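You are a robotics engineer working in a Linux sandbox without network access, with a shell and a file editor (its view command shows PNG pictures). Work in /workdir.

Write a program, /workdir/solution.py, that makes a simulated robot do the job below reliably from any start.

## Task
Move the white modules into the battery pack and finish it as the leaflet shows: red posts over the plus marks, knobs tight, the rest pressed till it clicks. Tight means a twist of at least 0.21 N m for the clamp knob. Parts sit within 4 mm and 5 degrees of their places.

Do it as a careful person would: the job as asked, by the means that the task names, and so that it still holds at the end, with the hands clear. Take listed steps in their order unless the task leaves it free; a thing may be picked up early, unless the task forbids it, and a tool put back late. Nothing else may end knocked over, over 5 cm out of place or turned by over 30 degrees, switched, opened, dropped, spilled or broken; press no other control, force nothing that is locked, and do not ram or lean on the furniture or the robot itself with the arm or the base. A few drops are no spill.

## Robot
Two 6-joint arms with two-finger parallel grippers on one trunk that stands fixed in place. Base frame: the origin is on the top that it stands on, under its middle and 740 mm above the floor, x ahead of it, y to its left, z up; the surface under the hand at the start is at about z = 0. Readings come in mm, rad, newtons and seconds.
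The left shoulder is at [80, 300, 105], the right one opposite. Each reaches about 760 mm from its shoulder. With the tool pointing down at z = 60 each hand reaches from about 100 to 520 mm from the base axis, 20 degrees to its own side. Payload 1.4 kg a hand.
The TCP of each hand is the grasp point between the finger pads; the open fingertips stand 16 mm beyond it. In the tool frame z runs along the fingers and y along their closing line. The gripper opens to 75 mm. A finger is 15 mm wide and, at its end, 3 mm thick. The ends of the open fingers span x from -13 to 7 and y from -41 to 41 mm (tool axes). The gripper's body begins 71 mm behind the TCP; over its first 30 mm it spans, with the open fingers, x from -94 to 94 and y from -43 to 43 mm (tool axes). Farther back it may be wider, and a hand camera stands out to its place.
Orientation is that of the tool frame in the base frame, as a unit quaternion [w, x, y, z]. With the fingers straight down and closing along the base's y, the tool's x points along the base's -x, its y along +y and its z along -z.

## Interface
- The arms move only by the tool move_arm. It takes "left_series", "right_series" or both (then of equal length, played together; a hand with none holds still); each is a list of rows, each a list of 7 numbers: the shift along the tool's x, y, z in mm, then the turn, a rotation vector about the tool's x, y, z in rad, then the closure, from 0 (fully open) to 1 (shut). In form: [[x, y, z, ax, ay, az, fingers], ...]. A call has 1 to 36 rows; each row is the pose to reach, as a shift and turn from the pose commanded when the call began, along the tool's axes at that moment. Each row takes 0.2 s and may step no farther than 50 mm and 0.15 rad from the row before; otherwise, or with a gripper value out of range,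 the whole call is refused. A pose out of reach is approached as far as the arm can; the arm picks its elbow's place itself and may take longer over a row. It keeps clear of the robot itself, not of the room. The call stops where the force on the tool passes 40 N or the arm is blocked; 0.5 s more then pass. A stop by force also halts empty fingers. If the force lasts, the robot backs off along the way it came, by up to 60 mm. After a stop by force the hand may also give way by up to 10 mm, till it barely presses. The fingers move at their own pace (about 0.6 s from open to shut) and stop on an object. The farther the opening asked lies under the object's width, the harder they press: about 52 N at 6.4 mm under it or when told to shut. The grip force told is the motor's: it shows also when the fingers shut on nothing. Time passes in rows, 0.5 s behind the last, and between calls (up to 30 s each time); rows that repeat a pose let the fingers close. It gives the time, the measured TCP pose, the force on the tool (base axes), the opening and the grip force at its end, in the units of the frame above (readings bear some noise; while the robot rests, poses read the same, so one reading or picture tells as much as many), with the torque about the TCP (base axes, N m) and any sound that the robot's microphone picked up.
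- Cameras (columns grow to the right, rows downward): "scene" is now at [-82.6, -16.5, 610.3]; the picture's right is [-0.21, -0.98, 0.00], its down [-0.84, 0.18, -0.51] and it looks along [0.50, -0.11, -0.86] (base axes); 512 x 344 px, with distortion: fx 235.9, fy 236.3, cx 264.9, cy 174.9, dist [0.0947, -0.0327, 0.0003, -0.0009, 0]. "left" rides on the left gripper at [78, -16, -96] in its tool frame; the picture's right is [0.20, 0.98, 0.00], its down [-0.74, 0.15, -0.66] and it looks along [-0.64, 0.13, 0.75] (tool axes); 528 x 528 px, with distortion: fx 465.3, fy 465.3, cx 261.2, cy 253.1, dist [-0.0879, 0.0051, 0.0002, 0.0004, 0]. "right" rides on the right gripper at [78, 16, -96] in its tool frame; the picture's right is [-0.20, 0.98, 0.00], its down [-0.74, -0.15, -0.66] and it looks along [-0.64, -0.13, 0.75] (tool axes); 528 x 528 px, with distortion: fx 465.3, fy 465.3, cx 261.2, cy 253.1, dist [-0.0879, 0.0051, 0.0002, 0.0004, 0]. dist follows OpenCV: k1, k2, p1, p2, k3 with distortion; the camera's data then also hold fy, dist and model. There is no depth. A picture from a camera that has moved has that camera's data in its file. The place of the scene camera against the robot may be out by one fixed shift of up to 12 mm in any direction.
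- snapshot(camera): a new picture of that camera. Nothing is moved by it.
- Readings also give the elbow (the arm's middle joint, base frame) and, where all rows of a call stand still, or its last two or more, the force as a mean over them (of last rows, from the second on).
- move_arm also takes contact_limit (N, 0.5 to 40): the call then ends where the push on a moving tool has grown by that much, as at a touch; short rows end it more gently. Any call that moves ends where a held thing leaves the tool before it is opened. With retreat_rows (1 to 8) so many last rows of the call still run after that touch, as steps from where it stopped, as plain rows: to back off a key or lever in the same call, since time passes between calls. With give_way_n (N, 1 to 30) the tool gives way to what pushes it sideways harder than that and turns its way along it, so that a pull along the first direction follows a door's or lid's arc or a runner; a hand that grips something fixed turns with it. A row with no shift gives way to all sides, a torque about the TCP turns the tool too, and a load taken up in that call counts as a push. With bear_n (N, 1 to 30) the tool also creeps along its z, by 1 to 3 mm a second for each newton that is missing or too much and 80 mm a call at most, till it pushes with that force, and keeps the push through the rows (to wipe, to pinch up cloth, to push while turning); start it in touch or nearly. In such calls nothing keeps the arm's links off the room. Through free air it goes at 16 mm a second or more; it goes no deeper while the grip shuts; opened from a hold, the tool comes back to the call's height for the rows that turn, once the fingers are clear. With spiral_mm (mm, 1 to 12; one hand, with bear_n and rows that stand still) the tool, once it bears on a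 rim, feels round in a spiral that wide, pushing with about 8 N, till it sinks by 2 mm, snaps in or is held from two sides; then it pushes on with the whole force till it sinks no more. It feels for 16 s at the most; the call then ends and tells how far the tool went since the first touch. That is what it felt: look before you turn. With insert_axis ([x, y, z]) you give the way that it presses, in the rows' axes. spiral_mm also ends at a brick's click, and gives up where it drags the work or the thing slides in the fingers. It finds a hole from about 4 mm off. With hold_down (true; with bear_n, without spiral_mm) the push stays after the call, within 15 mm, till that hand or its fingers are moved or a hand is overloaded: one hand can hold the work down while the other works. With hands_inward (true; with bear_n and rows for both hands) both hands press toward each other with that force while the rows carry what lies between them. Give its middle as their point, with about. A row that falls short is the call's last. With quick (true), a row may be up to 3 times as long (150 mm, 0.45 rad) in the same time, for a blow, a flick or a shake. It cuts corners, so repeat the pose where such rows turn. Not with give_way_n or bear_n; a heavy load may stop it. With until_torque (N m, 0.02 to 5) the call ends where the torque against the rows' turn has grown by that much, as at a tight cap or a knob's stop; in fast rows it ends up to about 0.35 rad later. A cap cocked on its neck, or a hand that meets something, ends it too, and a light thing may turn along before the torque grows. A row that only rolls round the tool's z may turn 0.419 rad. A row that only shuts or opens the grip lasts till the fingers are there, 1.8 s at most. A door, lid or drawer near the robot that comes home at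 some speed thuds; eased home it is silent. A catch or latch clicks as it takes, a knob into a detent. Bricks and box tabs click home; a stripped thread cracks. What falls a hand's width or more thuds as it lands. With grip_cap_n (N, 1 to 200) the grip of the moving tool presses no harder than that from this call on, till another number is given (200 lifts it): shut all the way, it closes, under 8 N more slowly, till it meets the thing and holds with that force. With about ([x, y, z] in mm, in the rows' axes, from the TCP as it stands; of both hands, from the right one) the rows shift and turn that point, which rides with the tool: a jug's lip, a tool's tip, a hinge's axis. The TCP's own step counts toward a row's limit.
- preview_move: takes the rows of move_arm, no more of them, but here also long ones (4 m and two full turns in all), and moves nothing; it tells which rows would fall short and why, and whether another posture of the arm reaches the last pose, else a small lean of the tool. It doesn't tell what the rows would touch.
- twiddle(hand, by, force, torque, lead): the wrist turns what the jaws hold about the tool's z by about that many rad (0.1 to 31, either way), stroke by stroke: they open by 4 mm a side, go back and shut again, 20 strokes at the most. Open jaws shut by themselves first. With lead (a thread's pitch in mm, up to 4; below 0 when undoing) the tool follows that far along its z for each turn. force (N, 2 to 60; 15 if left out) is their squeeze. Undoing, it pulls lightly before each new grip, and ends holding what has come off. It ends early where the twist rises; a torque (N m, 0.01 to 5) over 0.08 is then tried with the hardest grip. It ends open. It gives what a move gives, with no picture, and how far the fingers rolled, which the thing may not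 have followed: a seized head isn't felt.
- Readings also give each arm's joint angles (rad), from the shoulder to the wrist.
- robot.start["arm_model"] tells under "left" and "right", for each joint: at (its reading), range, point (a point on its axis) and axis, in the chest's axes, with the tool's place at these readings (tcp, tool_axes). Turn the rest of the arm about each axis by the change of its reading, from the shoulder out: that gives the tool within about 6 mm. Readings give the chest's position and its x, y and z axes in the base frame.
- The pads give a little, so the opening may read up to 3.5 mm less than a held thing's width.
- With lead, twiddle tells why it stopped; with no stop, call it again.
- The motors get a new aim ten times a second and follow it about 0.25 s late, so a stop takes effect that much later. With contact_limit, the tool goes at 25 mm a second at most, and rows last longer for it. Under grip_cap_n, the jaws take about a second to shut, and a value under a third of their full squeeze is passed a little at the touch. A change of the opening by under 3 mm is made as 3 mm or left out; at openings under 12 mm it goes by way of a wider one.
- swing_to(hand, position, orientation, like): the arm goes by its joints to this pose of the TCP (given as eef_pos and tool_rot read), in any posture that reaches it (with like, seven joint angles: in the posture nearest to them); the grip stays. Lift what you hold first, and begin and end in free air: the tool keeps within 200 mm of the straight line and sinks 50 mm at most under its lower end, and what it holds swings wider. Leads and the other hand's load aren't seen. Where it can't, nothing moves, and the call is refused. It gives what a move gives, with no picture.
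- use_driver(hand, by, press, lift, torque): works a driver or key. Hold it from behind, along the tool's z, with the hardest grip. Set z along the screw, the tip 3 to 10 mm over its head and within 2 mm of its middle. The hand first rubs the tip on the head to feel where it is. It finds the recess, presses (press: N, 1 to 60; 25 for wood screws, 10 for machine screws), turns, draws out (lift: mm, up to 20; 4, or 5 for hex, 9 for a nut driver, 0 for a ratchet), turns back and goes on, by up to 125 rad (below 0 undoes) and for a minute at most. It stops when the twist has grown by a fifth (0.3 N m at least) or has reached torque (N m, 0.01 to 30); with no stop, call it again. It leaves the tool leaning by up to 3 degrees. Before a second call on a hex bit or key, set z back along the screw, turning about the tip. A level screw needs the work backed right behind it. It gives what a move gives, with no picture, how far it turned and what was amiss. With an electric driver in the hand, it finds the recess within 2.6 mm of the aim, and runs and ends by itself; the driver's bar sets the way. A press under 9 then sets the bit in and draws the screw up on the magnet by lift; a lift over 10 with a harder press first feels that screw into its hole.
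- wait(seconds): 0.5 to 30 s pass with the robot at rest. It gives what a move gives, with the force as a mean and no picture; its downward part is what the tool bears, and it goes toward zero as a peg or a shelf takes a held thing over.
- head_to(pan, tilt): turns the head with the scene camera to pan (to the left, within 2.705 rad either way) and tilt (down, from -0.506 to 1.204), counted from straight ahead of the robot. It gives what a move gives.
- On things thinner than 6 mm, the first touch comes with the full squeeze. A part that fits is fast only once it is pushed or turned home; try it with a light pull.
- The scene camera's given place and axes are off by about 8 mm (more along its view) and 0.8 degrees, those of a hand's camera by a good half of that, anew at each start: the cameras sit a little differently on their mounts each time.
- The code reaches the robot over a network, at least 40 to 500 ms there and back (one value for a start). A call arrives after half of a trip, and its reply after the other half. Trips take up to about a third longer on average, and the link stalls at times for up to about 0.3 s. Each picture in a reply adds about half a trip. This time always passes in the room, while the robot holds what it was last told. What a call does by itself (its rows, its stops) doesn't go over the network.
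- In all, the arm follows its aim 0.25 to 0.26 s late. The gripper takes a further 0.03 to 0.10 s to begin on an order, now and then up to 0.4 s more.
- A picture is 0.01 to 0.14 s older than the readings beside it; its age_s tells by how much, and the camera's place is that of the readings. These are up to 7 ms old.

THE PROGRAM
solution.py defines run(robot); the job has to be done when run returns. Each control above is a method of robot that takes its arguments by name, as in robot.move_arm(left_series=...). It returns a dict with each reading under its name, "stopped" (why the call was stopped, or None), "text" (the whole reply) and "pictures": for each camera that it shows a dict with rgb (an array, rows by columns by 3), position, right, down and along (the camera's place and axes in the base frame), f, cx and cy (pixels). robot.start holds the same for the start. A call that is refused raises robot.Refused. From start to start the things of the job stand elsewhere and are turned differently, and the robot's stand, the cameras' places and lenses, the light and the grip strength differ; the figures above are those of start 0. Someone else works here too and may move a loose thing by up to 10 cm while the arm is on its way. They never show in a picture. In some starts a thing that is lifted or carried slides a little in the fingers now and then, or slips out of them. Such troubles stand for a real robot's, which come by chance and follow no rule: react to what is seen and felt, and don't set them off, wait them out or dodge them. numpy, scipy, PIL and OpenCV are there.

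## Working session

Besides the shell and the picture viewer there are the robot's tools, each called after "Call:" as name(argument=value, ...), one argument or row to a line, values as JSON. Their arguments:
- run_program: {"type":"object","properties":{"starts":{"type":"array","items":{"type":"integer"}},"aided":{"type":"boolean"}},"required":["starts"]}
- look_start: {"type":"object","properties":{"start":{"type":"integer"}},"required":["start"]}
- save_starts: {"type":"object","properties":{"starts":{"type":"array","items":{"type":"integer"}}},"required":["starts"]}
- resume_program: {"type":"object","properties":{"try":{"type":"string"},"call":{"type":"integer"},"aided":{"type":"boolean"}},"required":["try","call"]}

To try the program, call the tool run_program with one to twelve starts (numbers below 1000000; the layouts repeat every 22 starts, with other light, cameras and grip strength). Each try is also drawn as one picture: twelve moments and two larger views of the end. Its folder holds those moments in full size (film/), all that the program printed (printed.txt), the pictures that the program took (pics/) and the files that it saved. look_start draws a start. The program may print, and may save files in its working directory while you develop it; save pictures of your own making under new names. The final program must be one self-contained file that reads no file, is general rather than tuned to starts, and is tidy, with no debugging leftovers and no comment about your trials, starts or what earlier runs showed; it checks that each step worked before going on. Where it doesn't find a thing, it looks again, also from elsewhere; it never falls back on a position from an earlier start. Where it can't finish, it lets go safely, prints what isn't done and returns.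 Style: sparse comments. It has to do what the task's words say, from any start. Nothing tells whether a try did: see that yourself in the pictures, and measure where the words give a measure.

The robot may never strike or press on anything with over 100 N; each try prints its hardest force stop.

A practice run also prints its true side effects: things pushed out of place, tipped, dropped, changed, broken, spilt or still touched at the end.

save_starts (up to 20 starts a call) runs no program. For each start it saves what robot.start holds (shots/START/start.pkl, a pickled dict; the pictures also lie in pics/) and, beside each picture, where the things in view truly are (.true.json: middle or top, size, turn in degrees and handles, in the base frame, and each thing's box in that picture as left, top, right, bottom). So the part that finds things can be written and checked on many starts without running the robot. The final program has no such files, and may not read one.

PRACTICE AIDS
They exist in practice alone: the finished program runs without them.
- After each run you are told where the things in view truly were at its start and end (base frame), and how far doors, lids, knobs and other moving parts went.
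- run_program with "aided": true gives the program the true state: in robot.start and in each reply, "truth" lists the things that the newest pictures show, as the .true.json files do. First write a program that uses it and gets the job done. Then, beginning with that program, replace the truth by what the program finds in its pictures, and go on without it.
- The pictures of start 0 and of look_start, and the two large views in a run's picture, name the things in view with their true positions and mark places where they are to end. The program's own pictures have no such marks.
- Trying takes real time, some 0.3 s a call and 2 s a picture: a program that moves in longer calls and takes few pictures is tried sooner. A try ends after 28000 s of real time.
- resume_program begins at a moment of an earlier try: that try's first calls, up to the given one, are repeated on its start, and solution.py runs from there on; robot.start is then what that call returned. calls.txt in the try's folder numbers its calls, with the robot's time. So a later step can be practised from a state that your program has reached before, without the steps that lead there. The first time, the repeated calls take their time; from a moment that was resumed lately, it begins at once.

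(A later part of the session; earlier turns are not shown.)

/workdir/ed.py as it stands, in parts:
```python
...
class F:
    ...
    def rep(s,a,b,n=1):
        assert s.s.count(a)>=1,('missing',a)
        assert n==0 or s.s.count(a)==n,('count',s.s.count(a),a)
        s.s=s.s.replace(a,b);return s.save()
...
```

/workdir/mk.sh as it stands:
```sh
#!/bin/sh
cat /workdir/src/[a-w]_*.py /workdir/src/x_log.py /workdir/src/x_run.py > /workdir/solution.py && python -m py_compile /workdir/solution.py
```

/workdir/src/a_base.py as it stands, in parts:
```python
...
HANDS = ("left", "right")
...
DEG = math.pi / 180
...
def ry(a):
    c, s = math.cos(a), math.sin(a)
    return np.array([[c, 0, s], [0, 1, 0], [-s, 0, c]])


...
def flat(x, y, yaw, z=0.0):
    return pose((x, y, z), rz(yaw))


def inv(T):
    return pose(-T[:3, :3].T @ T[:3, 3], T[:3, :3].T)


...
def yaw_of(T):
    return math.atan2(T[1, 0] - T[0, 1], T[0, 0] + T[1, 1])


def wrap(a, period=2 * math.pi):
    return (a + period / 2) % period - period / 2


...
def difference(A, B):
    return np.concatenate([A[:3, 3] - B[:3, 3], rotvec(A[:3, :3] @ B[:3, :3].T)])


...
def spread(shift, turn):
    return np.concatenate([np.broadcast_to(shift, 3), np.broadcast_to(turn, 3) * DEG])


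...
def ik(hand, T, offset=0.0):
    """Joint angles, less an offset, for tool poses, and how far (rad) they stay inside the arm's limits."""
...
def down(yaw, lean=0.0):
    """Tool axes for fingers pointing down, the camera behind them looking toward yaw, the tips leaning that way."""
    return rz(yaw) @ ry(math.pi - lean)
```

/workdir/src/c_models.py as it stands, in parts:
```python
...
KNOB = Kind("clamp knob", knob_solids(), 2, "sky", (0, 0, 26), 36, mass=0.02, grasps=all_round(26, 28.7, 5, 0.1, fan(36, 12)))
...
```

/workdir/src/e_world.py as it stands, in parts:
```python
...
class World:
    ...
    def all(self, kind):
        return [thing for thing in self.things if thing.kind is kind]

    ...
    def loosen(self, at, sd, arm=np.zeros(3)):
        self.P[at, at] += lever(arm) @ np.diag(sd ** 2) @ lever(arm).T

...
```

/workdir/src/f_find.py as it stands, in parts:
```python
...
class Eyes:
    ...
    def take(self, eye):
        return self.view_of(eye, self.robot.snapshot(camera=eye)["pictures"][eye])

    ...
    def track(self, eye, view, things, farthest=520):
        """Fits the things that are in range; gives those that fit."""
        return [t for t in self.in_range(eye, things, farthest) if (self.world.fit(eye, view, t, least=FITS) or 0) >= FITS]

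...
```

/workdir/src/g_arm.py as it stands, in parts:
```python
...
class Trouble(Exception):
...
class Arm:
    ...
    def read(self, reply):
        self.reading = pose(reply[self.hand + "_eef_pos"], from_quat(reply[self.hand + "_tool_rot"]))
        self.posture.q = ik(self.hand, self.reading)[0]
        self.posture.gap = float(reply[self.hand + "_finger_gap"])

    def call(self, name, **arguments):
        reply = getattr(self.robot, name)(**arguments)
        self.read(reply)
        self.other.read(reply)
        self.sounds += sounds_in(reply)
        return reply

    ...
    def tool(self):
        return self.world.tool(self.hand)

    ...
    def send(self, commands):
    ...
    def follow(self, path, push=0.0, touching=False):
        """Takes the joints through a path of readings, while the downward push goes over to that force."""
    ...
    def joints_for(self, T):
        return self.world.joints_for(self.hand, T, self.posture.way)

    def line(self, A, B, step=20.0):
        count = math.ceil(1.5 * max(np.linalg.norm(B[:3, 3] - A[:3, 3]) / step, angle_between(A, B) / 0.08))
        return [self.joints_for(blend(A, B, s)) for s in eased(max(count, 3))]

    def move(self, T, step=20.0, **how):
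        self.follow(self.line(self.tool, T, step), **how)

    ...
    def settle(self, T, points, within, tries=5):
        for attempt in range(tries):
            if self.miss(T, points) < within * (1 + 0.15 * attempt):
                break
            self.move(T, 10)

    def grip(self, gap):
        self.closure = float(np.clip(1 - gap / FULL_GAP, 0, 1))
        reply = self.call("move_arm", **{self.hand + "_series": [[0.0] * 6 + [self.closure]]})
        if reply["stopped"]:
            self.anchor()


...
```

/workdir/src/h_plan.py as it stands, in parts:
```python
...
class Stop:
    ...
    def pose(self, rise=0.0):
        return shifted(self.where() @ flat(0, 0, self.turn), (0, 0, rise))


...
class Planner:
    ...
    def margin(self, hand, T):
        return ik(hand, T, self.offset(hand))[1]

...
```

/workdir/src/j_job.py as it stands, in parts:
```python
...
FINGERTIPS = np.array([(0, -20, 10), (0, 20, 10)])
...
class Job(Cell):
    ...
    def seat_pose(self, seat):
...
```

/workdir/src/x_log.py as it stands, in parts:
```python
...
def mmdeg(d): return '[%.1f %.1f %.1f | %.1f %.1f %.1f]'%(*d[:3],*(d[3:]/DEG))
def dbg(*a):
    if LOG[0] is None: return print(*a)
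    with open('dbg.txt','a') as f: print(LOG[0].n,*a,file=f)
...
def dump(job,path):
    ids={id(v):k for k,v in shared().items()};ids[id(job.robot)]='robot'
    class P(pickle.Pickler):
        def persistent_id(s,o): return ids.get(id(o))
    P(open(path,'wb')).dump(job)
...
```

```bash
cd /workdir; cat src/j_job.py src/x_log.py src/x_run.py exp1.py
```

```text
# The job: the leaflet's steps, and the picking and seating of each part.

SLIDE, SLIP = spread((0.3, 0.1, 0.3), (0.2, 0.6, 0.2)), spread((4, 0.5, 4), (1, 8, 1))
SEATED = spread((0.4, 0.4, 0.3), (0.3, 0.3, 0.3))
TRIES = ((0, 0), (0, 0), (0, 0), (2, 0), (-2, 0), (0, 0), (0, 2), (0, -2), (4, 0), (-4, 0))
FINGERTIPS = np.array([(0, -20, 10), (0, 20, 10)])


class Seat:
    def __init__(self, kind, x, y, z, mouth, force, yaw=0.0):
        self.kind, self.local, self.mouth, self.force = kind, flat(x, y, yaw, z), mouth, force
        self.thing = None


def leaflet_steps():
    return [[Seat(MODULE, (k - 1.5) * BAY, 0, FLOOR, 18, 8, k * math.pi) for k in range(4)],
            [Seat(SPACER, k * BAY, 0, FLOOR, 57, 8) for k in range(-2, 3)],
            [Seat(FRAME, 0, 0, 67, 17, 8)],
            [Seat(KNOB, s * STUD, 0, 75, 9, 4) for s in BOTH],
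            [Seat(LINK, k * BAY, POST if k else -POST, 69.5, 12.5, 24) for k in range(-1, 2)],
            [Seat(RED_CAP, 1.5 * BAY, -POST, 69.5, 12.5, 24)],
            [Seat(BLACK_CAP, -1.5 * BAY, -POST, 69.5, 12.5, 24)],
            [Seat(MONITOR, -75, -94, 11.9, 9.3, 24)],
            [Seat(PLUG, 75, -94, 11.8, 9.4, 24)]]


def key_points(kind):
    """Points on a part's foot that have to meet their places."""
    reach = {FRAME: (STUD, 0), LINK: (BAY / 2, 0), MODULE: (25, 58), SPACER: (0, 47), MONITOR: (20, 0), PLUG: (15, 0)}.get(kind, (0, 0))
    return np.array([(s * reach[0], s * reach[1], 0) for s in BOTH])


class Job(Cell):
    def __init__(self, robot):
        super().__init__(robot)
        self.steps, self.shunned = leaflet_steps(), []

    @property
    def chassis(self):
        return self.world.all(CHASSIS)[0]

    @property
    def held(self):
        return next((thing for thing in self.world.things if thing.hand), None)

    def seat_pose(self, seat):
        T = self.chassis.T @ seat.local
        if seat.kind in (LINK, RED_CAP, BLACK_CAP):
            posts = np.array([apply(inv(T) @ module.T, (0, s * POST, 59.5)) for module in self.world.all(MODULE) for s in BOTH])
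            posts = posts[np.linalg.norm(posts, axis=1) < 45]
            slope = (posts[-1, 1] - posts[0, 1]) / (posts[-1, 0] - posts[0, 0]) if len(posts) > 1 else 0.0
            T = T @ flat(*posts.mean(0)[:2], slope)
        return T

    def route(self, thing, seats):
        kind = thing.kind
        goals = [Stop(functools.partial(self.seat_pose, seat), turn, seat.mouth, self.chassis, seat)
                 for seat in seats for turn in turns_of(kind)]
        sockets = [Stop(lambda s=stand: s.T @ pose((44 if kind is PLUG else -44, 0, 6.7)), turn, 9.3, stand)
                   for stand in self.world.all(STAND) for turn in (0, math.pi) if kind in (MONITOR, PLUG)]
        return self.planner.route(thing, goals, sockets, [(hand, grasp) for who, hand, grasp in self.shunned if who is thing])

    def backed_off(self, hand, T, rise):
        """A pose that much higher, backed along the tool as far as the arm's reach allows."""
        back = -T[:3, 2] / max(-T[2, 2], 0.7)
        options = [shifted(T, rise * (s * back + (1 - s) * Z)) for s in (1, 0.5, 0, 1.5)]
        return max(options, key=lambda option: min(self.planner.margin(hand, option), 0.12))

    def see_target(self, hand, thing, sd):
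        self.world.loosen(thing.at, sd)
        if thing not in self.eyes.look(hand):
            if thing in self.world.things:
                self.world.remove(thing)
            self.lost_at = thing.T[:3, 3]
            raise Trouble(f"the {thing} is not where it was")

    def see_load(self, thing, others=()):
        """Fits the held thing, which may have slid, and the things that it is to meet."""
        hand, world = thing.hand, self.world
        view = self.eyes.take(hand)
        for doubt, gate in ((SLIDE, 14), (SLIP, 30)):
            world.loosen(thing.at, doubt, thing.T[:3, 3])
            was = thing.T #dbg
            if (world.fit(hand, view, thing, least=FITS, gate=gate) or 0) >= FITS:
                dbg('load', '%.2f %.1f' % (world.last_fit['share'], world.last_fit['surprise']), mmdeg(difference(thing.T, was))) #dbg
                break
        else:
            raise Trouble(f"the {thing} does not show in the hand")
        self.eyes.track(hand, view, others)
        helper = self.arms[hand].other.hand
        if helper not in self.parked:
            was = inv(self.chassis.T) @ world.where(thing) #dbg
            world.loosen(thing.at, spread((1, 0, 1), (0, 0.5, 0)), thing.T[:3, 3])
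            got = self.eyes.track(helper, self.eyes.take(helper), [*others, thing])
            dbg('helper', len(got), thing in got, mmdeg(difference(inv(self.chassis.T) @ world.where(thing), was))) #dbg

    def bring_helper(self, thing):
        """Sets the other hand's camera where it sees the held thing from another side."""
        helper = self.arms[thing.hand].other.hand
        points = apply(self.world.where(thing), key_points(thing.kind))
        target = min(points, key=lambda point: np.linalg.norm(point - arm_foot(helper)))
        across = math.atan2(*self.world.tool(thing.hand)[1::-1, 1]) - math.atan2(*(target - arm_foot(helper))[1::-1])
        T = self.planner.view_pose(helper, target, 230, wrap(across, math.pi))
        if T is not None:
            self.parked.discard(helper)
            self.go(helper, self.arms[helper].joints_for(T))

    def pick(self, thing, hand, grasp):
        arm, world = self.take_up(hand), self.world
        self.shunned.append((thing, hand, grasp))
        gap = self.planner.opening(hand, thing.T @ grasp.T, grasp.width, self.planner.obstacles(without=thing))[0]
        dbg('pick', thing, hand, 'lean %.0f gap %.0f' % (math.acos(-(thing.T @ grasp.T)[2, 2]) / DEG, gap), thing.T[:3, 3]) #dbg
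        top = apply(thing.T, thing.shape.hull)[:, 2].max()
        depth = top - apply(thing.T @ grasp.T, (0, 0, 16))[2]
        arm.closure = 1 - gap / FULL_GAP
        self.travel(hand, self.backed_off(hand, thing.T @ grasp.T, depth + 35))
        self.see_target(hand, thing, spread((2, 2, 0), (0, 0, 2)))
        above = self.backed_off(hand, thing.T @ grasp.T, depth + 6)
        arm.move(above)
        self.see_target(hand, thing, spread((0.5, 0.5, 0), (0, 0, 0.5)))
        above = self.backed_off(hand, thing.T @ grasp.T, depth + 6)
        arm.settle(above, FINGERTIPS, 0.3 * (gap - grasp.width), 3)
        arm.move(thing.T @ grasp.T, 10)
        self.eyes.track(hand, self.eyes.take(hand), [thing])
        arm.settle(thing.T @ grasp.T, FINGERTIPS, 1.3, 3)
        dbg('at grasp', mmdeg(difference(inv(thing.T @ grasp.T) @ arm.tool, np.eye(4)))) #dbg
        rise = self.planner.clear_rise(thing, thing.T)
        arm.grip(0)
        dbg('gap', arm.posture.gap, grasp.width) #dbg
        if abs(arm.posture.gap - grasp.width + 1.5) > 4:
            raise Trouble(f"the {thing} was missed")
        world.attach(thing, hand, grasp)
        arm.move(shifted(arm.tool, (0, 0, rise)), 10, touching=True)
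        self.see_load(thing)
        self.shunned.pop()

    def height_over(self, thing, stop):
        return apply(inv(stop.pose()) @ self.world.where(thing), key_points(thing.kind))[:, 2]

    def put(self, thing, stop):
        hand, world, seat = thing.hand, self.world, stop.final
        arm = self.take_up(hand)
        beside = [t for t in world.things if t is stop.base or seat and t.kind.mass and not t.loose]

        def tool_at(rise):
            return stop.pose(rise) @ inv(thing.T)

        def off(): #dbg
            return mmdeg(difference(inv(stop.pose()) @ world.where(thing), np.eye(4))) #dbg
        dbg('put', thing, seat and seat.local[:3, 3], 'lean %.0f' % (math.acos(-tool_at(0)[2, 2]) / DEG), stop.pose()[:3, 3]) #dbg
        self.travel(hand, tool_at(self.planner.clear_rise(thing, stop.pose()) + 8))
        self.see_load(thing, beside)
        arm.push_at = apply(thing.T, thing.shape.middle)
        for attempt, (ahead, aside) in enumerate(TRIES):
            aim = rz(yaw_of(arm.tool @ pose(R=rx(math.pi)))) @ (ahead, aside, 0)
            arm.move(shifted(tool_at(stop.mouth + 5), aim), 10)
            if attempt == (thing.kind is not FRAME) and stop.base:
                self.bring_helper(thing)
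            self.see_load(thing, beside)
            if stop.base:
                arm.settle(shifted(tool_at(stop.mouth + 3), aim), apply(thing.T, key_points(thing.kind)), 0.7)
            dbg('over', off()) #dbg
            arm.move(shifted(tool_at(-1), aim), 6, push=3)
            dbg('down', off(), arm.sounds) #dbg
            if thing.kind is KNOB or not stop.base or self.height_over(thing, stop).max() < min(stop.mouth - 3, 8):
                break
        else:
            raise Trouble(f"the {thing} does not go in")
        self.take_up(hand)
        if seat and seat.kind is not KNOB:
            for force in range(8, seat.force + 1, 4):
                arm.follow([arm.joints_for(shifted(arm.tool, (0, 0, -2)))], push=force)
                dbg('press', force, off(), arm.sounds, self.robot.calls[-1][2][hand + '_contact_force']) #dbg
                if arm.sounds:
                    break
            arm.sounds.clear()
        if seat and seat.kind is KNOB:
            checkpoint(self) #dbg
            self.see_load(thing, beside)
            dbg('knob', off()) #dbg
            arm.follow([arm.posture.q], touching=True)
            for _ in range(3):
                reply = arm.call("twiddle", hand=hand, by=20, force=20, torque=0.3, lead=1.0)
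                dbg(reply['text'][:400], off()) #dbg
                self.eyes.take(hand)
            raise Trouble("enough")
        self.let_go(thing, stop)

    def let_go(self, thing, stop):
        hand, world, seat = thing.hand, self.world, stop.final
        arm = self.arms[hand]
        gap = self.planner.opening(hand, arm.tool, thing.width, self.planner.obstacles())[0]
        if seat:
            world.detach(thing, stop.pose(), SEATED, world.place(stop.base))
            seat.thing, thing.loose = thing, False
        else:
            world.detach(thing, stop.pose(), spread((2, 2, 0.3), (0.5, 0.5, 2)), world.place(thing))
        arm.follow([arm.posture.q], touching=True)
        arm.grip(gap)
        top = apply(thing.T, thing.shape.hull)[:, 2].max()
        arm.move(self.backed_off(hand, arm.tool, top - apply(arm.tool, (0, 0, 16))[2] + 25), 10)
        fitted = self.eyes.look(hand)
        dbg('after', thing in fitted, mmdeg(difference(inv(stop.pose()) @ thing.T, np.eye(4)))) #dbg

    def advance(self, seats):
        thing = self.held
        if thing:
            route = self.route(thing, seats)
            if route is None:
                raise Trouble(f"no way was found for the {thing}")
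            return self.put(thing, route[3])
        self.search(KINDS)
        routes = [(self.route(thing, seats), thing) for thing in self.world.all(seats[0].kind) if thing.loose]
        routes = [(route, thing) for route, thing in routes if route]
        if not routes:
            raise Trouble(f"no {seats[0].kind.name} is within reach")
        (cost, hand, grasp, _), thing = min(routes, key=lambda option: option[0][0])
        dbg('costs', [round(r[0], 1) for r, t in routes]) #dbg
        self.pick(thing, hand, grasp)

    def work(self):
        if not self.world.things:
            self.survey()
        for seats in self.steps:
            while any(seat.thing is None for seat in seats):
                checkpoint(self) #dbg
                self.advance([seat for seat in seats if seat.thing is None])
import os, sys, time, pickle, traceback, json
np.set_printoptions(precision=1,suppress=True,linewidth=170)
CFG=json.load(open('/workdir/cfg.json')) if os.path.exists('/workdir/cfg.json') else {}
class Log:
    def __init__(s,robot):
        s.robot=robot; s.calls=[]; s.start=robot.start; s.Refused=robot.Refused; s.base=0
    def __getattr__(s,name):
        if name.startswith('__'): raise AttributeError(name)
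        def f(**kw):
            t0=time.time()
            r=getattr(s.robot,name)(**kw)
            SPENT[name]=SPENT.get(name,0)+time.time()-t0
            s.calls.append((name,kw,{k:v for k,v in r.items() if k!='pictures'},None))
            if r.get('stopped'): dbg('STOPPED',r['stopped'])
            odd=[k for k in r if k not in KNOWN and 'joints allow' not in k and 'mean force' not in k]
            if odd: dbg('KEYS',{k:r[k] for k in odd})
            return r
        return f
    def save(s): pickle.dump(({},s.calls),open('log.pkl','wb'));pickle.dump(LAGS,open('lags.pkl','wb'))
    @property
    def n(s): return s.base+len(s.calls)
KNOWN=['taken','stopped','text','t','chest position','chest axes','head pan, tilt','pictures']+[h+'_'+k for h in HANDS for k in ('eef_pos','tool_rot','contact_force','torque','finger_gap','grasp_force','joint angles','elbow')]
LOG=[None];SPENT={};LAGS=[]
def mmdeg(d): return '[%.1f %.1f %.1f | %.1f %.1f %.1f]'%(*d[:3],*(d[3:]/DEG))
def dbg(*a):
    if LOG[0] is None: return print(*a)
    with open('dbg.txt','a') as f: print(LOG[0].n,*a,file=f)
def shared():
    d={}
    for k in KINDS:
        d['k'+k.name]=k;d['s'+k.name]=k.shape
        for i,g in enumerate(k.grasps): d['g%d%s'%(i,k.name)]=g
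    for n in ('Job','World','Arm','Eyes','Planner','Ground','Thing','Posture','Lag','Seat','Grasp','Edges'): d['c'+n]=globals()[n]
    return d
def dump(job,path):
    ids={id(v):k for k,v in shared().items()};ids[id(job.robot)]='robot'
    class P(pickle.Pickler):
        def persistent_id(s,o): return ids.get(id(o))
    P(open(path,'wb')).dump(job)
def load(path,robot):
    d=shared();d['robot']=robot
    class U(pickle.Unpickler):
        def persistent_load(s,k): return d.get(k)
    return U(open(path,'rb')).load()
class Enough(BaseException): pass
def checkpoint(job):
    if LOG[0] is None: return
    dump(job,'ck_%d.pkl'%LOG[0].n); dbg('--- checkpoint')
    if sum(s.thing is not None for st in job.steps for s in st)>=CFG.get('parts',99): raise Enough()
def run(robot):
    robot=LOG[0]=Log(robot);t0=time.time()
    try:
        if robot.start['t']>0:
            job=load('/workdir/runs/%s/ck_%d.pkl'%tuple(CFG['from']),robot);robot.base=CFG['from'][1]
            fresh=Job(robot)
            for k,v in vars(fresh).items(): job.__dict__.setdefault(k,v)
            for h in HANDS:
                for k,v in vars(fresh.arms[h]).items(): job.arms[h].__dict__.setdefault(k,v)
            for a,b in zip(sum(job.steps,[]),sum(fresh.steps,[])): a.__dict__.update({k:v for k,v in vars(b).items() if k!='thing'})
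        else: job=Job(robot)
        if CFG.get('exp'): exec(open('/workdir/'+CFG['exp']).read(),dict(globals(),job=job,robot=robot))
        else: job.work()
    except Enough: pass
    except Exception: dbg(''.join(l for l in traceback.format_exc().splitlines(True) if l.startswith('  File') or not l.startswith(' '))); print(traceback.format_exc().splitlines()[-1])
    print(robot.n,'calls %.0fs'%(time.time()-t0),{k:int(v) for k,v in SPENT.items()})
    dump(job,'ck_end.pkl')
    robot.save()
W=job.world;th=job.held;hand=th.hand;arm=job.arms[hand];seat=job.steps[3][1];S=job.seat_pose(seat)
beside=[t for t in W.things if t is job.chassis or t.kind.mass and not t.loose]
job.see_load(th,beside)
arm.follow([arm.posture.q],touching=True)
grasp=[g for g in KNOB.grasps if g.T[2,2]<-0.99][0]
def tool_at(yaw,z): return pose(S[:3,3]+(0,0,z+36),down(yaw))
def yaw_now(): return yaw_of(arm.tool@pose(R=ry(math.pi)))
T=W.where(th);z=T[2,3]-S[2,3]
W.detach(th,flat(*S[:2,3],yaw_of(T),T[2,3]),spread((0.5,0.5,1),(2,2,3)),W.place(job.chassis))
def sweep(a,b,z0,z1,step=0.12):
    n=int(abs(b-a)/step)+2
    return [arm.joints_for(tool_at(a+s*(b-a),z0+s*(z1-z0))) for s in np.arange(1,n+1)/n]
robot.move_arm(**{hand+'_series':[[0]*6+[arm.closure]]},grip_cap_n=15)
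for stroke in range(6):
    arm.grip(50)
    W.loosen(th.at,spread((0.2,0.2,1),(0.5,0.5,8)))
    got=job.eyes.track(hand,job.eyes.take(hand),beside+[th])
    z=th.T[2,3]-S[2,3]
    dbg('seen',th in got,mmdeg(difference(inv(S)@th.T,np.eye(4))))
    y=yaw_now();flats=y+wrap(yaw_of(th.T)-y,36*DEG)
    ks=[k for k in range(-8,9)];ok={k:job.planner.margin(hand,tool_at(flats+k*36*DEG,z)) for k in ks}
    hi=0
    while ok[hi+1]>0.06: hi+=1
    lo=0
    while ok[lo-1]>0.06: lo-=1
    a=flats+hi*36*DEG
    arm.follow(sweep(y,a,z,z))
    W.loosen(th.at,spread((0.2,0.2,0.5),(0.5,0.5,1)))
    got=job.eyes.track(hand,job.eyes.take(hand),beside+[th]);z=th.T[2,3]-S[2,3]
    dbg('back',hi,lo,th in got,mmdeg(difference(inv(S)@th.T,np.eye(4))),mmdeg(difference(arm.tool,tool_at(a,z))))
    arm.settle(tool_at(a,z),FINGERTIPS,1.2,3)
    arm.grip(0);dbg('gap',arm.posture.gap,robot.calls[-1][2][hand+'_grasp_force'])
    y0=yaw_now()
    for k in range(hi-lo):
        p=sweep(a,a-36*DEG,z,z-0.15);a-=36*DEG;z-=0.15
        arm.follow(p,push=2);r=robot.calls[-1][2]
        dbg('  turn',(p[-1]-arm.posture.q)/DEG,mmdeg(difference(arm.tool,tool_at(a,z))),r[hand+'_torque'],r[hand+'_finger_gap'])
        if abs((p[-1]-arm.posture.q)[5])>2.5*DEG: break
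    arm.follow([arm.posture.q],touching=True)
    th.T=th.T@flat(0,0,wrap(yaw_now()-y0-math.pi/2*0))
    if k<hi-lo-1: break
arm.grip(50)
W.loosen(th.at,spread((0.2,0.2,1),(0.5,0.5,8)))
got=job.eyes.track(hand,job.eyes.take(hand),beside+[th])
dbg('seen',th in got,mmdeg(difference(inv(S)@th.T,np.eye(4))))
```

```bash
cd /workdir; cat ed.py; cat > /tmp/e.py <<'EOF'
from ed import F
g=F('g')
g.rep('''    def send(self, commands):
        poses, q = [self.command], ik(self.hand, self.command)[0]
''','''    def send(self, commands, **limits):
        """Gives True where one of the limits has ended the move."""
        poses = [self.command]
''')
g.rep('''self.call("move_arm", **{self.hand + "_series": rows})
            self.command = poses''','''self.call("move_arm", **{self.hand + "_series": rows}, **limits)
            self.command = poses''')
g.rep('''            if reply["stopped"]:
                raise Trouble(f"the {self.hand} arm was stopped: {reply['stopped']}")
''','''            if reply["stopped"] and limits:
                return True
            if reply["stopped"]:
                raise Trouble(f"the {self.hand} arm was stopped: {reply['stopped']}")
        return False
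''')
g.rep('def follow(self, path, push=0.0, touching=False):','def follow(self, path, push=0.0, touching=False, **limits):')
g.rep('''        self.send(commands + ([] if push else [resting]))
''','''        if self.send(commands + ([] if push else [resting]), **limits):
            return True
''')
g.rep('''(0.05 * DEG) ** 2)

''','''(0.05 * DEG) ** 2)
        return False

''')
g.rep('''        self.follow(self.line(self.tool, T, step), **how)''','''        return self.follow(self.line(self.tool, T, step), **how)''')
g.rep('''    def grip(self, gap):''','''    def grip(self, gap, force=200):''')
g.rep('''[[0.0] * 6 + [self.closure]]})''','''[[0.0] * 6 + [self.closure]]}, grip_cap_n=force)''')
EOF
python /tmp/e.py
cat > exp1.py <<'EOF'
W=job.world;seat=job.steps[3][1];S=job.seat_pose(seat)
th=min(W.all(KNOB),key=lambda t:np.linalg.norm(t.T[:3,3]-S[:3,3]))
hand=[h for h in HANDS if h not in job.parked][0];arm=job.arms[hand]
beside=[t for t in W.things if t is job.chassis or t.kind.mass and not t.loose]
def tool_at(yaw,z): return pose(S[:3,3]+(0,0,z+38),down(yaw))
def yaw_now(): return yaw_of(arm.tool@pose(R=ry(math.pi)))
def sweep(a,b,z0,z1,step=0.13):
    n=int(abs(b-a)/step)+2
    speed=np.minimum(np.minimum(np.arange(n)+1,n-np.arange(n)),2)
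    return [arm.joints_for(tool_at(a+s*(b-a),z0+s*(z1-z0))) for s in np.cumsum(speed)/speed.sum()]
def back():
    arm.grip(50)
    W.loosen(th.at,spread((0.2,0.2,1),(0.5,0.5,8)))
    got=job.eyes.track(hand,job.eyes.take(hand),beside+[th])
    z=th.T[2,3]-S[2,3]
    dbg('seen',th in got,mmdeg(difference(inv(S)@th.T,np.eye(4))))
    y=yaw_now();flats=y+wrap(yaw_of(th.T)-y,36*DEG)
    ok={k:job.planner.margin(hand,tool_at(flats+k*36*DEG,z)) for k in range(-8,9)}
    hi=0
    while ok[hi+1]>0.06: hi+=1
    a=flats+hi*36*DEG
    b=a
    while job.planner.margin(hand,tool_at(b-0.05,z))>0.06: b-=0.05
    arm.follow(sweep(y,a,z,z))
    dbg('back',(a-b)/DEG,mmdeg(difference(arm.tool,tool_at(a,z))))
    arm.settle(tool_at(a,z),FINGERTIPS,1.8,3)
    arm.grip(0,15);dbg('gap',arm.posture.gap,robot.calls[-1][2][hand+'_grasp_force'])
    return a,b,z
for stroke in range(8):
    a,b,z=back()
    y0=yaw_now();z1=z-(a-b)/6.28
    p=sweep(a,b,z,z1)
    stop=arm.follow(p,push=2,until_torque=0.3)
    r=[c for c in robot.calls if c[0]=='move_arm'][-1][2]
    dbg('  turn',stop,(p[-1]-arm.posture.q)/DEG,mmdeg(difference(arm.tool,tool_at(b,z1))),r[hand+'_torque'],r[hand+'_finger_gap'],r[hand+'_contact_force'])
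    if stop: dbg(r['text'][:500])
    else: arm.follow([arm.posture.q],touching=True)
    th.T=th.T@flat(0,0,wrap(yaw_now()-y0))
    if stop: break
dump(job,'ck_%d.pkl'%robot.n)
a,b,z=back()
for k in range(16):
    p=sweep(a,a-2*DEG,z,z);a-=2*DEG
    arm.follow(p,touching=True);r=robot.calls[-1][2]
    dbg('  step','%.2f'%((p[-1]-arm.posture.q)[5]/DEG),mmdeg(difference(arm.tool,tool_at(a,z))),r[hand+'_torque'],r[hand+'_finger_gap'])
arm.follow([arm.posture.q],touching=True)
arm.grip(50)
W.loosen(th.at,spread((0.2,0.2,1),(0.5,0.5,8)))
got=job.eyes.track(hand,job.eyes.take(hand),beside+[th])
dbg('seen',th in got,mmdeg(difference(inv(S)@th.T,np.eye(4))))
EOF
cp runs/020_start17/ck_end.pkl runs/020_start17/ck_526.pkl
echo '{"parts":19,"from":["020_start17",526],"exp":"exp1.py"}' > cfg.json; ./mk.sh; tail -3 runs/020_start17/calls.txt | cut -c1-200
```

```text
import glob
class F:
    def __init__(s,key): s.p=glob.glob('/workdir/src/%s*.py'%key)[0];s.s=open(s.p).read()
    def rep(s,a,b,n=1):
        assert s.s.count(a)>=1,('missing',a)
        assert n==0 or s.s.count(a)==n,('count',s.s.count(a),a)
        s.s=s.s.replace(a,b);return s.save()
    def between(s,a,b,new):
        i=s.s.index(a);j=s.s.index(b,i) if b else len(s.s);s.s=s.s[:i]+new+s.s[j:];return s.save()
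    def save(s): open(s.p,'w').write(s.s);return s
524 1347.0 s move_arm
525 1348.2 s move_arm
526 1348.6 s snapshot
```

Call:
resume_program(
  try="runs/020_start17",
  call=526,
)

```text
start 17: the program ran to its end; ended at 1564 s after 72 calls; force stops 0; side effects: none; picture: runs/021_start17/film.png
truly, at the start (base frame, mm): pack chassis middle [310.0, 48.0, 42.0], turned -92.0 degrees; pack module middle [274.0, 302.0, 36.0], turned 87.0 degrees; pack module middle [301.0, 390.0, 36.0], turned -80.0 degrees; pack module middle [472.0, 293.0, 36.0], turned -100.0 degrees; pack module middle [514.0, 414.0, 36.0], turned -3.0 degrees; cooling spacer middle [481.0, -185.0, 47.0], turned -89.0 degrees; cooling spacer middle [482.0, -229.0, 47.0], turned -89.0 degrees; cooling spacer middle [482.0, -273.0, 47.0], turned -89.0 degrees; cooling spacer middle [483.0, -317.0, 47.0], turned -89.0 degrees; cooling spacer middle [483.0, -361.0, 47.0], turned -89.0 degrees; clamp frame middle [507.0, 34.0, 18.0], turned -94.0 degrees; clamp knob middle [275.0, -199.0, 15.0], turned -110.0 degrees; clamp knob middle [159.0, -442.0, 15.0], turned 91.0 degrees; busbar link middle [137.0, -49.0, 9.0], turned -60.0 degrees; busbar link middle [92.0, -154.0, 9.0], turned 55.0 degrees; busbar link middle [603.0, -277.0, 9.0], turned -21.0 degrees
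truly, at the end (base frame, mm): pack chassis middle [310.0, 48.0, 42.0], turned -92.0 degrees; pack module middle [335.0, 81.0, 46.0], turned 88.0 degrees; pack module middle [336.0, 147.0, 46.0], turned -92.0 degrees; pack module middle [333.0, 15.0, 46.0], turned -92.0 degrees; pack module middle [330.0, -52.0, 46.0], turned 88.0 degrees; cooling spacer middle [331.0, -18.0, 51.0], turned -92.0 degrees; cooling spacer middle [338.0, 180.0, 51.0], turned 87.0 degrees; cooling spacer middle [335.0, 114.0, 51.0], turned -92.0 degrees; cooling spacer middle [329.0, -84.0, 51.0], turned -91.0 degrees; cooling spacer middle [334.0, 47.0, 51.0], turned -92.0 degrees; clamp frame middle [335.0, 48.0, 74.0], turned -92.0 degrees; clamp knob middle [275.0, -199.0, 15.0], turned -110.0 degrees; clamp knob middle [329.0, -112.0, 90.0], turned 169.0 degrees; busbar link middle [137.0, -49.0, 9.0], turned -60.0 degrees; busbar link middle [92.0, -154.0, 9.0], turned 55.0 degrees; terminal cap middle [359.0, -275.0, 11.0], turned -110.0 degrees
598 calls 143s {'move_arm': 130, 'snapshot': 6, 'swing_to': 0}
```

```bash
cd /workdir; cat $(ls -d runs/*|tail -1)/dbg.txt | cut -c1-260; ls $(ls -d runs/*|tail -1)
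```

```text
528 seen True [-0.4 -0.3 4.4 | 0.1 -0.3 6.9]
529 back 220.58875112536703 [0.7 0.4 -1.0 | 0.0 0.1 0.2]
530 gap 29.3 14.2
531   turn False [-0.4 -0.1 -0.1  0.2 -0.5  0.3] [-0.3 1.2 -0.8 | -0.3 -0.3 0.7] [0.06, 0.05, 0.04] 29.3 [4.5, 2.4, 3.1]
534 seen True [-0.7 -0.0 3.9 | -0.5 0.1 149.4]
536 back 217.7239621497129 [0.4 -0.2 0.5 | -0.1 0.1 0.0]
537 gap 29.3 11.1
538   turn False [-0.3 -0.1  0.2 -0.2 -0.6 -0. ] [0.1 0.3 0.2 | -0.5 -0.3 0.3] [-0.05, 0.14, 0.07] 29.3 [5.4, 2.0, 4.2]
541 seen True [-0.8 0.1 3.3 | 0.2 -0.4 -63.7]
543 back 220.588751125367 [-0.7 0.0 -0.1 | 0.0 -0.1 0.0]
544 gap 29.3 14.0
545   turn False [-0.4 -0.1  0.2 -0.2 -0.9 -0.1] [-0.0 -0.2 0.1 | -0.7 -0.4 0.3] [-0.01, 0.15, 0.08] 29.3 [5.5, 2.3, 4.5]
548 seen True [-0.8 0.3 2.7 | -0.1 -0.4 81.3]
550 back 223.45354010102113 [0.4 -0.7 0.6 | -0.1 -0.1 -0.1]
551 gap 29.3 13.3
552   turn False [-0.3 -0.   0.2 -0.1 -0.6  0.2] [-0.0 0.4 0.6 | -0.4 -0.3 0.5] [0.0, 0.05, 0.07] 29.3 [2.9, 0.4, 4.6]
555 seen True [-0.9 0.4 2.1 | 0.7 0.1 -136.6]
557 back 220.58875112536703 [-0.0 0.0 0.5 | -0.1 -0.0 0.1]
558 gap 28.9 14.0
559   turn False [-0.3  0.   0.1 -0.1 -0.8  0.2] [0.2 -0.1 0.5 | -0.6 -0.5 0.5] [0.03, 0.1, 0.08] 28.9 [3.9, 1.2, 3.7]
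562 seen True [-0.8 0.4 1.8 | 0.1 -0.5 7.4]
564 back 220.58875112536703 [0.0 0.3 0.1 | 0.0 -0.0 0.1]
565 gap 28.1 13.5
566   turn False [-0.3 -0.  -0.1  0.  -1.   0.2] [-0.1 -1.0 -0.9 | -0.8 -0.4 0.5] [0.01, 0.1, 0.14] 28.9 [4.6, 1.3, 2.9]
569 seen True [-0.8 0.3 1.3 | -0.5 -0.5 153.1]
571 back 223.45354010102113 [0.5 0.6 -0.4 | -0.1 0.0 -0.1]
572 gap 28.5 13.4
573 STOPPED stopped in row 30 (right hand): the held thing left the tool; the commanded pose is now the measured one
573 KEYS {'stopped in row 30 (right hand)': 'the held thing left the tool; the commanded pose is now the measured one'}
574   turn True [ 1.9 -4.   4.2 -1.7 -5.2 24.5] [4.8 -20.6 -5.3 | -5.4 0.2 22.7] [-0.01, 0.0, -0.01] 0.0 [-0.3, 0.1, -1.2]
574 t: 1514.0
left_eef_pos: [132.4, 620.7, 376.7]
left_tool_rot: [0.34, -0.563, 0.702, 0.273]
left_contact_force: [-0.5, 0.6, 0.8]
left_torque: [0.02, -0.02, 0.0]
left_finger_gap: 61.2
left_grasp_force: 0.1
left_joint angles: [-1.349, -0.063, 0.0, 1.012, 1.29, 1.573, 0.002]
left_elbow: [61.1, 303.1, 369.0]
right_eef_pos: [329.9, -128.4, 109.8]
right_tool_rot: [0.022, 0.527, 0.849, -0.019]
right_contact_force: [-0.3, 0.1, -1.2]
right_torque: [-0.01, 0.0, -0.01]
right_finger_gap: 0.0
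right_grasp_force
576 seen True [-0.9 -0.0 1.6 | 0.4 -0.2 -50.1]
577 back 234.91269600363756 [-3.0 2.7 -1.6 | 1.0 0.7 0.0]
579 gap 28.9 14.2
580   step 0.34 [-0.7 0.2 -1.1 | -0.2 0.3 0.4] [-0.01, 0.01, 0.04] 28.9
581   step 0.10 [-0.6 0.3 -1.1 | 0.0 0.1 0.2] [0.02, 0.04, 0.09] 28.9
582   step 0.15 [-0.4 -0.0 -1.0 | -0.1 0.2 0.2] [0.07, 0.01, -0.01] 28.5
583   step 0.41 [-0.4 0.0 -0.8 | 0.0 0.0 0.5] [0.02, -0.02, -0.01] 28.5
584   step 0.36 [-0.5 0.1 -0.7 | -0.1 0.3 0.4] [-0.01, 0.01, 0.05] 28.1
585   step 0.60 [-0.7 0.3 -0.6 | 0.1 0.0 0.7] [-0.15, 0.1, 0.11] 28.1
586   step 1.09 [-0.6 -0.3 -0.9 | 0.1 0.0 1.1] [0.01, 0.07, 0.1] 28.1
587   step 1.03 [-0.9 0.2 -0.9 | -0.1 0.2 1.1] [0.03, 0.0, 0.1] 28.1
588   step 1.03 [-1.0 0.3 -0.9 | -0.0 0.2 1.1] [0.02, -0.03, 0.17] 28.5
589   step 1.05 [-0.7 0.4 -0.8 | -0.2 0.4 1.1] [-0.01, 0.01, 0.1] 28.9
590   step 0.86 [-0.5 -0.2 -0.8 | -0.1 0.2 0.9] [0.05, -0.06, 0.12] 28.9
591   step 0.77 [-0.5 0.1 -0.7 | -0.2 0.4 0.8] [0.02, -0.02, 0.09] 28.9
592   step 0.92 [-0.2 -0.2 -0.6 | -0.0 0.2 0.9] [-0.1, 0.1, 0.11] 28.9
593   step 0.81 [-0.3 0.5 -0.6 | -0.2 0.3 0.9] [-0.01, -0.05, 0.16] 29.3
594   step 0.67 [-0.1 0.0 -0.7 | 0.0 0.1 0.7] [-0.07, 0.03, 0.11] 29.3
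595   step 0.82 [-0.4 0.1 -0.7 | -0.3 0.2 1.0] [-0.03, 0.06, 0.13] 29.3
598 seen True [-0.2 0.1 0.2 | -0.1 0.9 -60.6]
calls.txt
ck_574.pkl
ck_end.pkl
dbg.txt
film
film.png
lags.pkl
log.pkl
pics
printed.txt
solution.py
```

```bash
cd /workdir; ls runs/021_start17/pics | head -30; cat mont.py | head -30; cat runs/021_start17/printed.txt | cut -c1-300 | tail -5
```

```text
592_right.json
592_right.png
594_right.json
594_right.png
600_right.json
600_right.png
607_right.json
607_right.png
615_right.json
615_right.png
622_right.json
622_right.png
629_right.json
629_right.png
637_right.json
637_right.png
644_right.json
644_right.png
666_right.json
666_right.png
import sys,cv2,numpy as np,os
# usage: mont.py out cols scale rot files...
out,cols,scale,rot=sys.argv[1],int(sys.argv[2]),float(sys.argv[3]),int(sys.argv[4])
ims=[]
for f in sys.argv[5:]:
    im=cv2.imread(f)
    if rot and im.shape[0]==im.shape[1]: im=im[::-1,::-1].copy()
    im=cv2.resize(im,None,fx=scale,fy=scale,interpolation=cv2.INTER_CUBIC if scale>1 else cv2.INTER_AREA)
    cv2.putText(im,os.path.basename(f)[:-4],(3,14),0,0.5,(0,255,255),1)
    ims.append(im)
H=max(i.shape[0] for i in ims);W=max(i.shape[1] for i in ims)
ims=[cv2.copyMakeBorder(i,0,H-i.shape[0],0,W-i.shape[1],cv2.BORDER_CONSTANT) for i in ims]
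while len(ims)%cols: ims.append(np.zeros_like(ims[0]))
cv2.imwrite(out,np.vstack([np.hstack(ims[i:i+cols]) for i in range(0,len(ims),cols)]))
598 calls 143s {'move_arm': 130, 'snapshot': 6, 'swing_to': 0}
```

View /workdir/runs/021_start17/film.png

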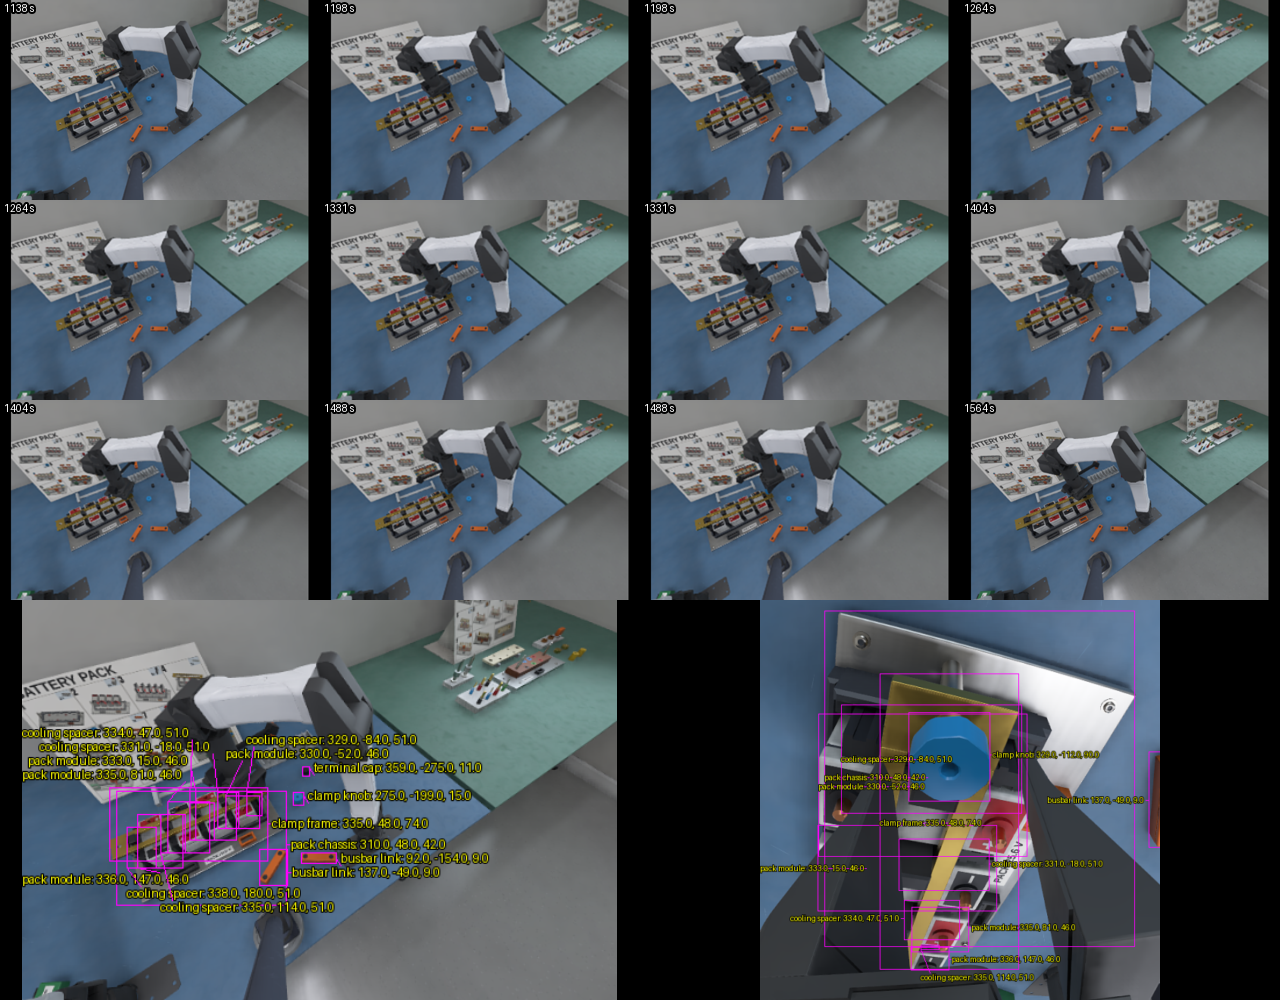

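```bash
cd /workdir; python - <<'EOF'
s=open('exp1.py').read()
s=s[:s.index('for stroke in range(8)')].replace('arm.grip(0,15)','arm.grip(0)').replace('z+38','z+36')
s+='''
a,b,z=back()
for k in range(18):
    p=sweep(a,a-3*DEG,z,z);a-=3*DEG
    arm.follow(p,touching=True);r=robot.calls[-1][2]
    dbg('  step','%.2f'%((p[-1]-arm.posture.q)[5]/DEG),mmdeg(difference(arm.tool,tool_at(a,z))),r[hand+'_torque'],r[hand+'_finger_gap'])
for lim in (0.3,0.2,0.15):
    a,b,z=back()
    p=sweep(a,a-1.6,z,z);y0=yaw_now()
    stop=arm.follow(p,push=2,until_torque=lim)
    r=[c for c in robot.calls if c[0]=='move_arm'][-1][2]
    dbg('  turn',lim,stop,(yaw_now()-y0)/DEG,r[hand+'_torque'],r[hand+'_finger_gap'],r[hand+'_contact_force'])
    if not stop: arm.follow([arm.posture.q],touching=True)
arm.grip(50)
W.loosen(th.at,spread((0.2,0.2,1),(0.5,0.5,8)))
got=job.eyes.track(hand,job.eyes.take(hand),beside+[th])
dbg('seen',th in got,mmdeg(difference(inv(S)@th.T,np.eye(4))))
'''
open('exp1.py','w').write(s)
EOF
cp runs/021_start17/ck_end.pkl runs/021_start17/ck_598.pkl
echo '{"parts":19,"from":["021_start17",598],"exp":"exp1.py"}' > cfg.json; ./mk.sh
```

```text
(no output)
```

Call:
resume_program(
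  try="runs/021_start17",
  call=598,
)

```text
start 17: the program ran to its end; ended at 1634 s after 42 calls; force stops 0; side effects: none; picture: runs/022_start17/film.png
truly, at the start (base frame, mm): pack chassis middle [310.0, 48.0, 42.0], turned -92.0 degrees; pack module middle [274.0, 302.0, 36.0], turned 87.0 degrees; pack module middle [301.0, 390.0, 36.0], turned -80.0 degrees; pack module middle [472.0, 293.0, 36.0], turned -100.0 degrees; pack module middle [514.0, 414.0, 36.0], turned -3.0 degrees; cooling spacer middle [481.0, -185.0, 47.0], turned -89.0 degrees; cooling spacer middle [482.0, -229.0, 47.0], turned -89.0 degrees; cooling spacer middle [482.0, -273.0, 47.0], turned -89.0 degrees; cooling spacer middle [483.0, -317.0, 47.0], turned -89.0 degrees; cooling spacer middle [483.0, -361.0, 47.0], turned -89.0 degrees; clamp frame middle [507.0, 34.0, 18.0], turned -94.0 degrees; clamp knob middle [275.0, -199.0, 15.0], turned -110.0 degrees; clamp knob middle [159.0, -442.0, 15.0], turned 91.0 degrees; busbar link middle [137.0, -49.0, 9.0], turned -60.0 degrees; busbar link middle [92.0, -154.0, 9.0], turned 55.0 degrees; busbar link middle [603.0, -277.0, 9.0], turned -21.0 degrees
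truly, at the end (base frame, mm): pack chassis middle [310.0, 48.0, 42.0], turned -92.0 degrees; pack module middle [335.0, 81.0, 46.0], turned 88.0 degrees; pack module middle [336.0, 147.0, 46.0], turned -92.0 degrees; pack module middle [333.0, 15.0, 46.0], turned -92.0 degrees; pack module middle [330.0, -51.0, 46.0], turned 88.0 degrees; cooling spacer middle [331.0, -18.0, 51.0], turned -92.0 degrees; cooling spacer middle [338.0, 180.0, 51.0], turned 87.0 degrees; cooling spacer middle [335.0, 114.0, 51.0], turned -92.0 degrees; cooling spacer middle [329.0, -84.0, 51.0], turned -91.0 degrees; cooling spacer middle [334.0, 47.0, 51.0], turned -92.0 degrees; clamp frame middle [335.0, 48.0, 74.0], turned -92.0 degrees; clamp knob middle [275.0, -199.0, 15.0], turned -110.0 degrees; clamp knob middle [329.0, -112.0, 90.0], turned 129.0 degrees; busbar link middle [137.0, -49.0, 9.0], turned -60.0 degrees; busbar link middle [92.0, -154.0, 9.0], turned 55.0 degrees; busbar link middle [603.0, -277.0, 9.0], turned -21.0 degrees
640 calls 66s {'move_arm': 53, 'snapshot': 3, 'swing_to': 4}
```

```bash
cd /workdir; cat $(ls -d runs/*|tail -1)/dbg.txt | cut -c1-260
```

```text
600 seen True [0.5 0.1 0.9 | 0.0 1.1 -53.5]
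601 back 232.04790702798346 [-0.1 -0.7 0.1 | 0.1 -0.0 -0.0]
602 gap 28.5 57.9
603   step 0.99 [0.0 -0.1 0.3 | -0.1 0.1 1.0] [0.13, -0.2, 0.12] 28.1
604   step 0.80 [-0.3 0.2 0.3 | 0.0 -0.0 0.8] [-0.16, 0.08, 0.07] 28.1
605   step 0.83 [-0.6 0.7 0.2 | 0.0 0.2 0.9] [0.04, -0.09, 0.03] 27.7
606   step 1.28 [-0.9 1.3 0.2 | 0.0 0.1 1.5] [0.04, -0.06, 0.18] 27.7
607   step 1.50 [-0.7 1.2 0.2 | 0.0 0.3 1.6] [-0.02, -0.15, 0.14] 27.4
608   step 1.46 [-1.1 1.7 0.2 | 0.1 0.1 1.7] [0.21, 0.02, 0.24] 27.4
609   step 1.65 [-1.0 1.6 0.3 | -0.0 0.3 1.9] [-0.11, -0.2, 0.25] 27.4
610   step 1.95 [-0.6 1.5 0.2 | -0.1 0.3 2.2] [0.06, -0.25, 0.31] 27.4
611   step 2.35 [-0.7 1.5 0.2 | 0.0 0.2 2.6] [-0.11, 0.15, 0.21] 27.4
612   step 2.10 [-0.8 1.6 0.2 | -0.1 0.2 2.5] [0.01, -0.24, 0.32] 27.4
613   step 2.19 [-0.8 1.7 0.3 | -0.1 0.3 2.5] [-0.03, -0.1, 0.25] 27.4
614   step 2.67 [-0.6 1.8 0.2 | 0.0 0.2 3.1] [0.02, -0.09, 0.4] 27.4
615   step 2.74 [-0.7 1.7 0.2 | -0.0 0.2 3.2] [-0.01, 0.09, 0.38] 27.4
616   step 2.61 [-0.6 1.8 0.2 | -0.0 0.2 3.0] [-0.09, 0.16, 0.27] 27.4
617   step 2.94 [-0.4 1.9 0.1 | -0.2 0.3 3.4] [0.11, -0.24, 0.45] 27.4
618   step 3.50 [-0.4 1.9 0.1 | 0.1 0.2 4.0] [-0.15, -0.03, 0.47] 27.4
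619   step 3.39 [-0.2 1.8 0.1 | -0.1 0.3 3.9] [0.01, -0.03, 0.47] 27.4
620   step 3.46 [-0.0 1.9 -0.0 | 0.0 0.1 4.0] [-0.15, -0.15, 0.48] 27.4
622 seen True [0.8 -0.0 1.2 | 0.0 0.8 -56.6]
623 back 229.18311805232935 [0.5 -0.7 0.0 | -0.0 -0.0 -0.1]
624 gap 28.5 58.3
625 STOPPED stopped in row 3 (right hand): the torque grew by the amount asked; the commanded pose is now the measured one
625 KEYS {'stopped in row 3 (right hand)': 'the torque grew by the amount asked; the commanded pose is now the measured one'}
626   turn 0.3 True -8.199764391736307 [0.17, -0.03, -0.09] 27.7 [0.0, 1.2, 1.7]
628 seen True [1.1 0.2 1.0 | -0.1 0.5 -58.7]
629 back 226.31832907667524 [-0.3 -0.1 0.8 | 0.1 0.0 -0.0]
630 gap 28.1 57.6
631 STOPPED stopped in row 3 (right hand): the torque grew by the amount asked; the commanded pose is now the measured one
631 KEYS {'stopped in row 3 (right hand)': 'the torque grew by the amount asked; the commanded pose is now the measured one'}
632   turn 0.2 True -6.643491391986629 [0.06, -0.19, -0.24] 27.7 [0.3, 1.7, -0.3]
634 seen True [1.1 0.4 1.3 | -0.1 0.4 -66.9]
635 back 217.72396214971292 [-0.6 -1.1 -0.7 | -0.2 0.2 0.0]
636 gap 27.7 57.5
637 STOPPED stopped in row 3 (right hand): the torque grew by the amount asked; the commanded pose is now the measured one
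637 KEYS {'stopped in row 3 (right hand)': 'the torque grew by the amount asked; the commanded pose is now the measured one'}
638   turn 0.15 True -1.7427145770452495 [0.17, -0.35, -0.17] 27.7 [1.4, 2.3, 1.5]
640 seen True [1.2 0.4 1.3 | -0.1 0.4 -68.5]
```

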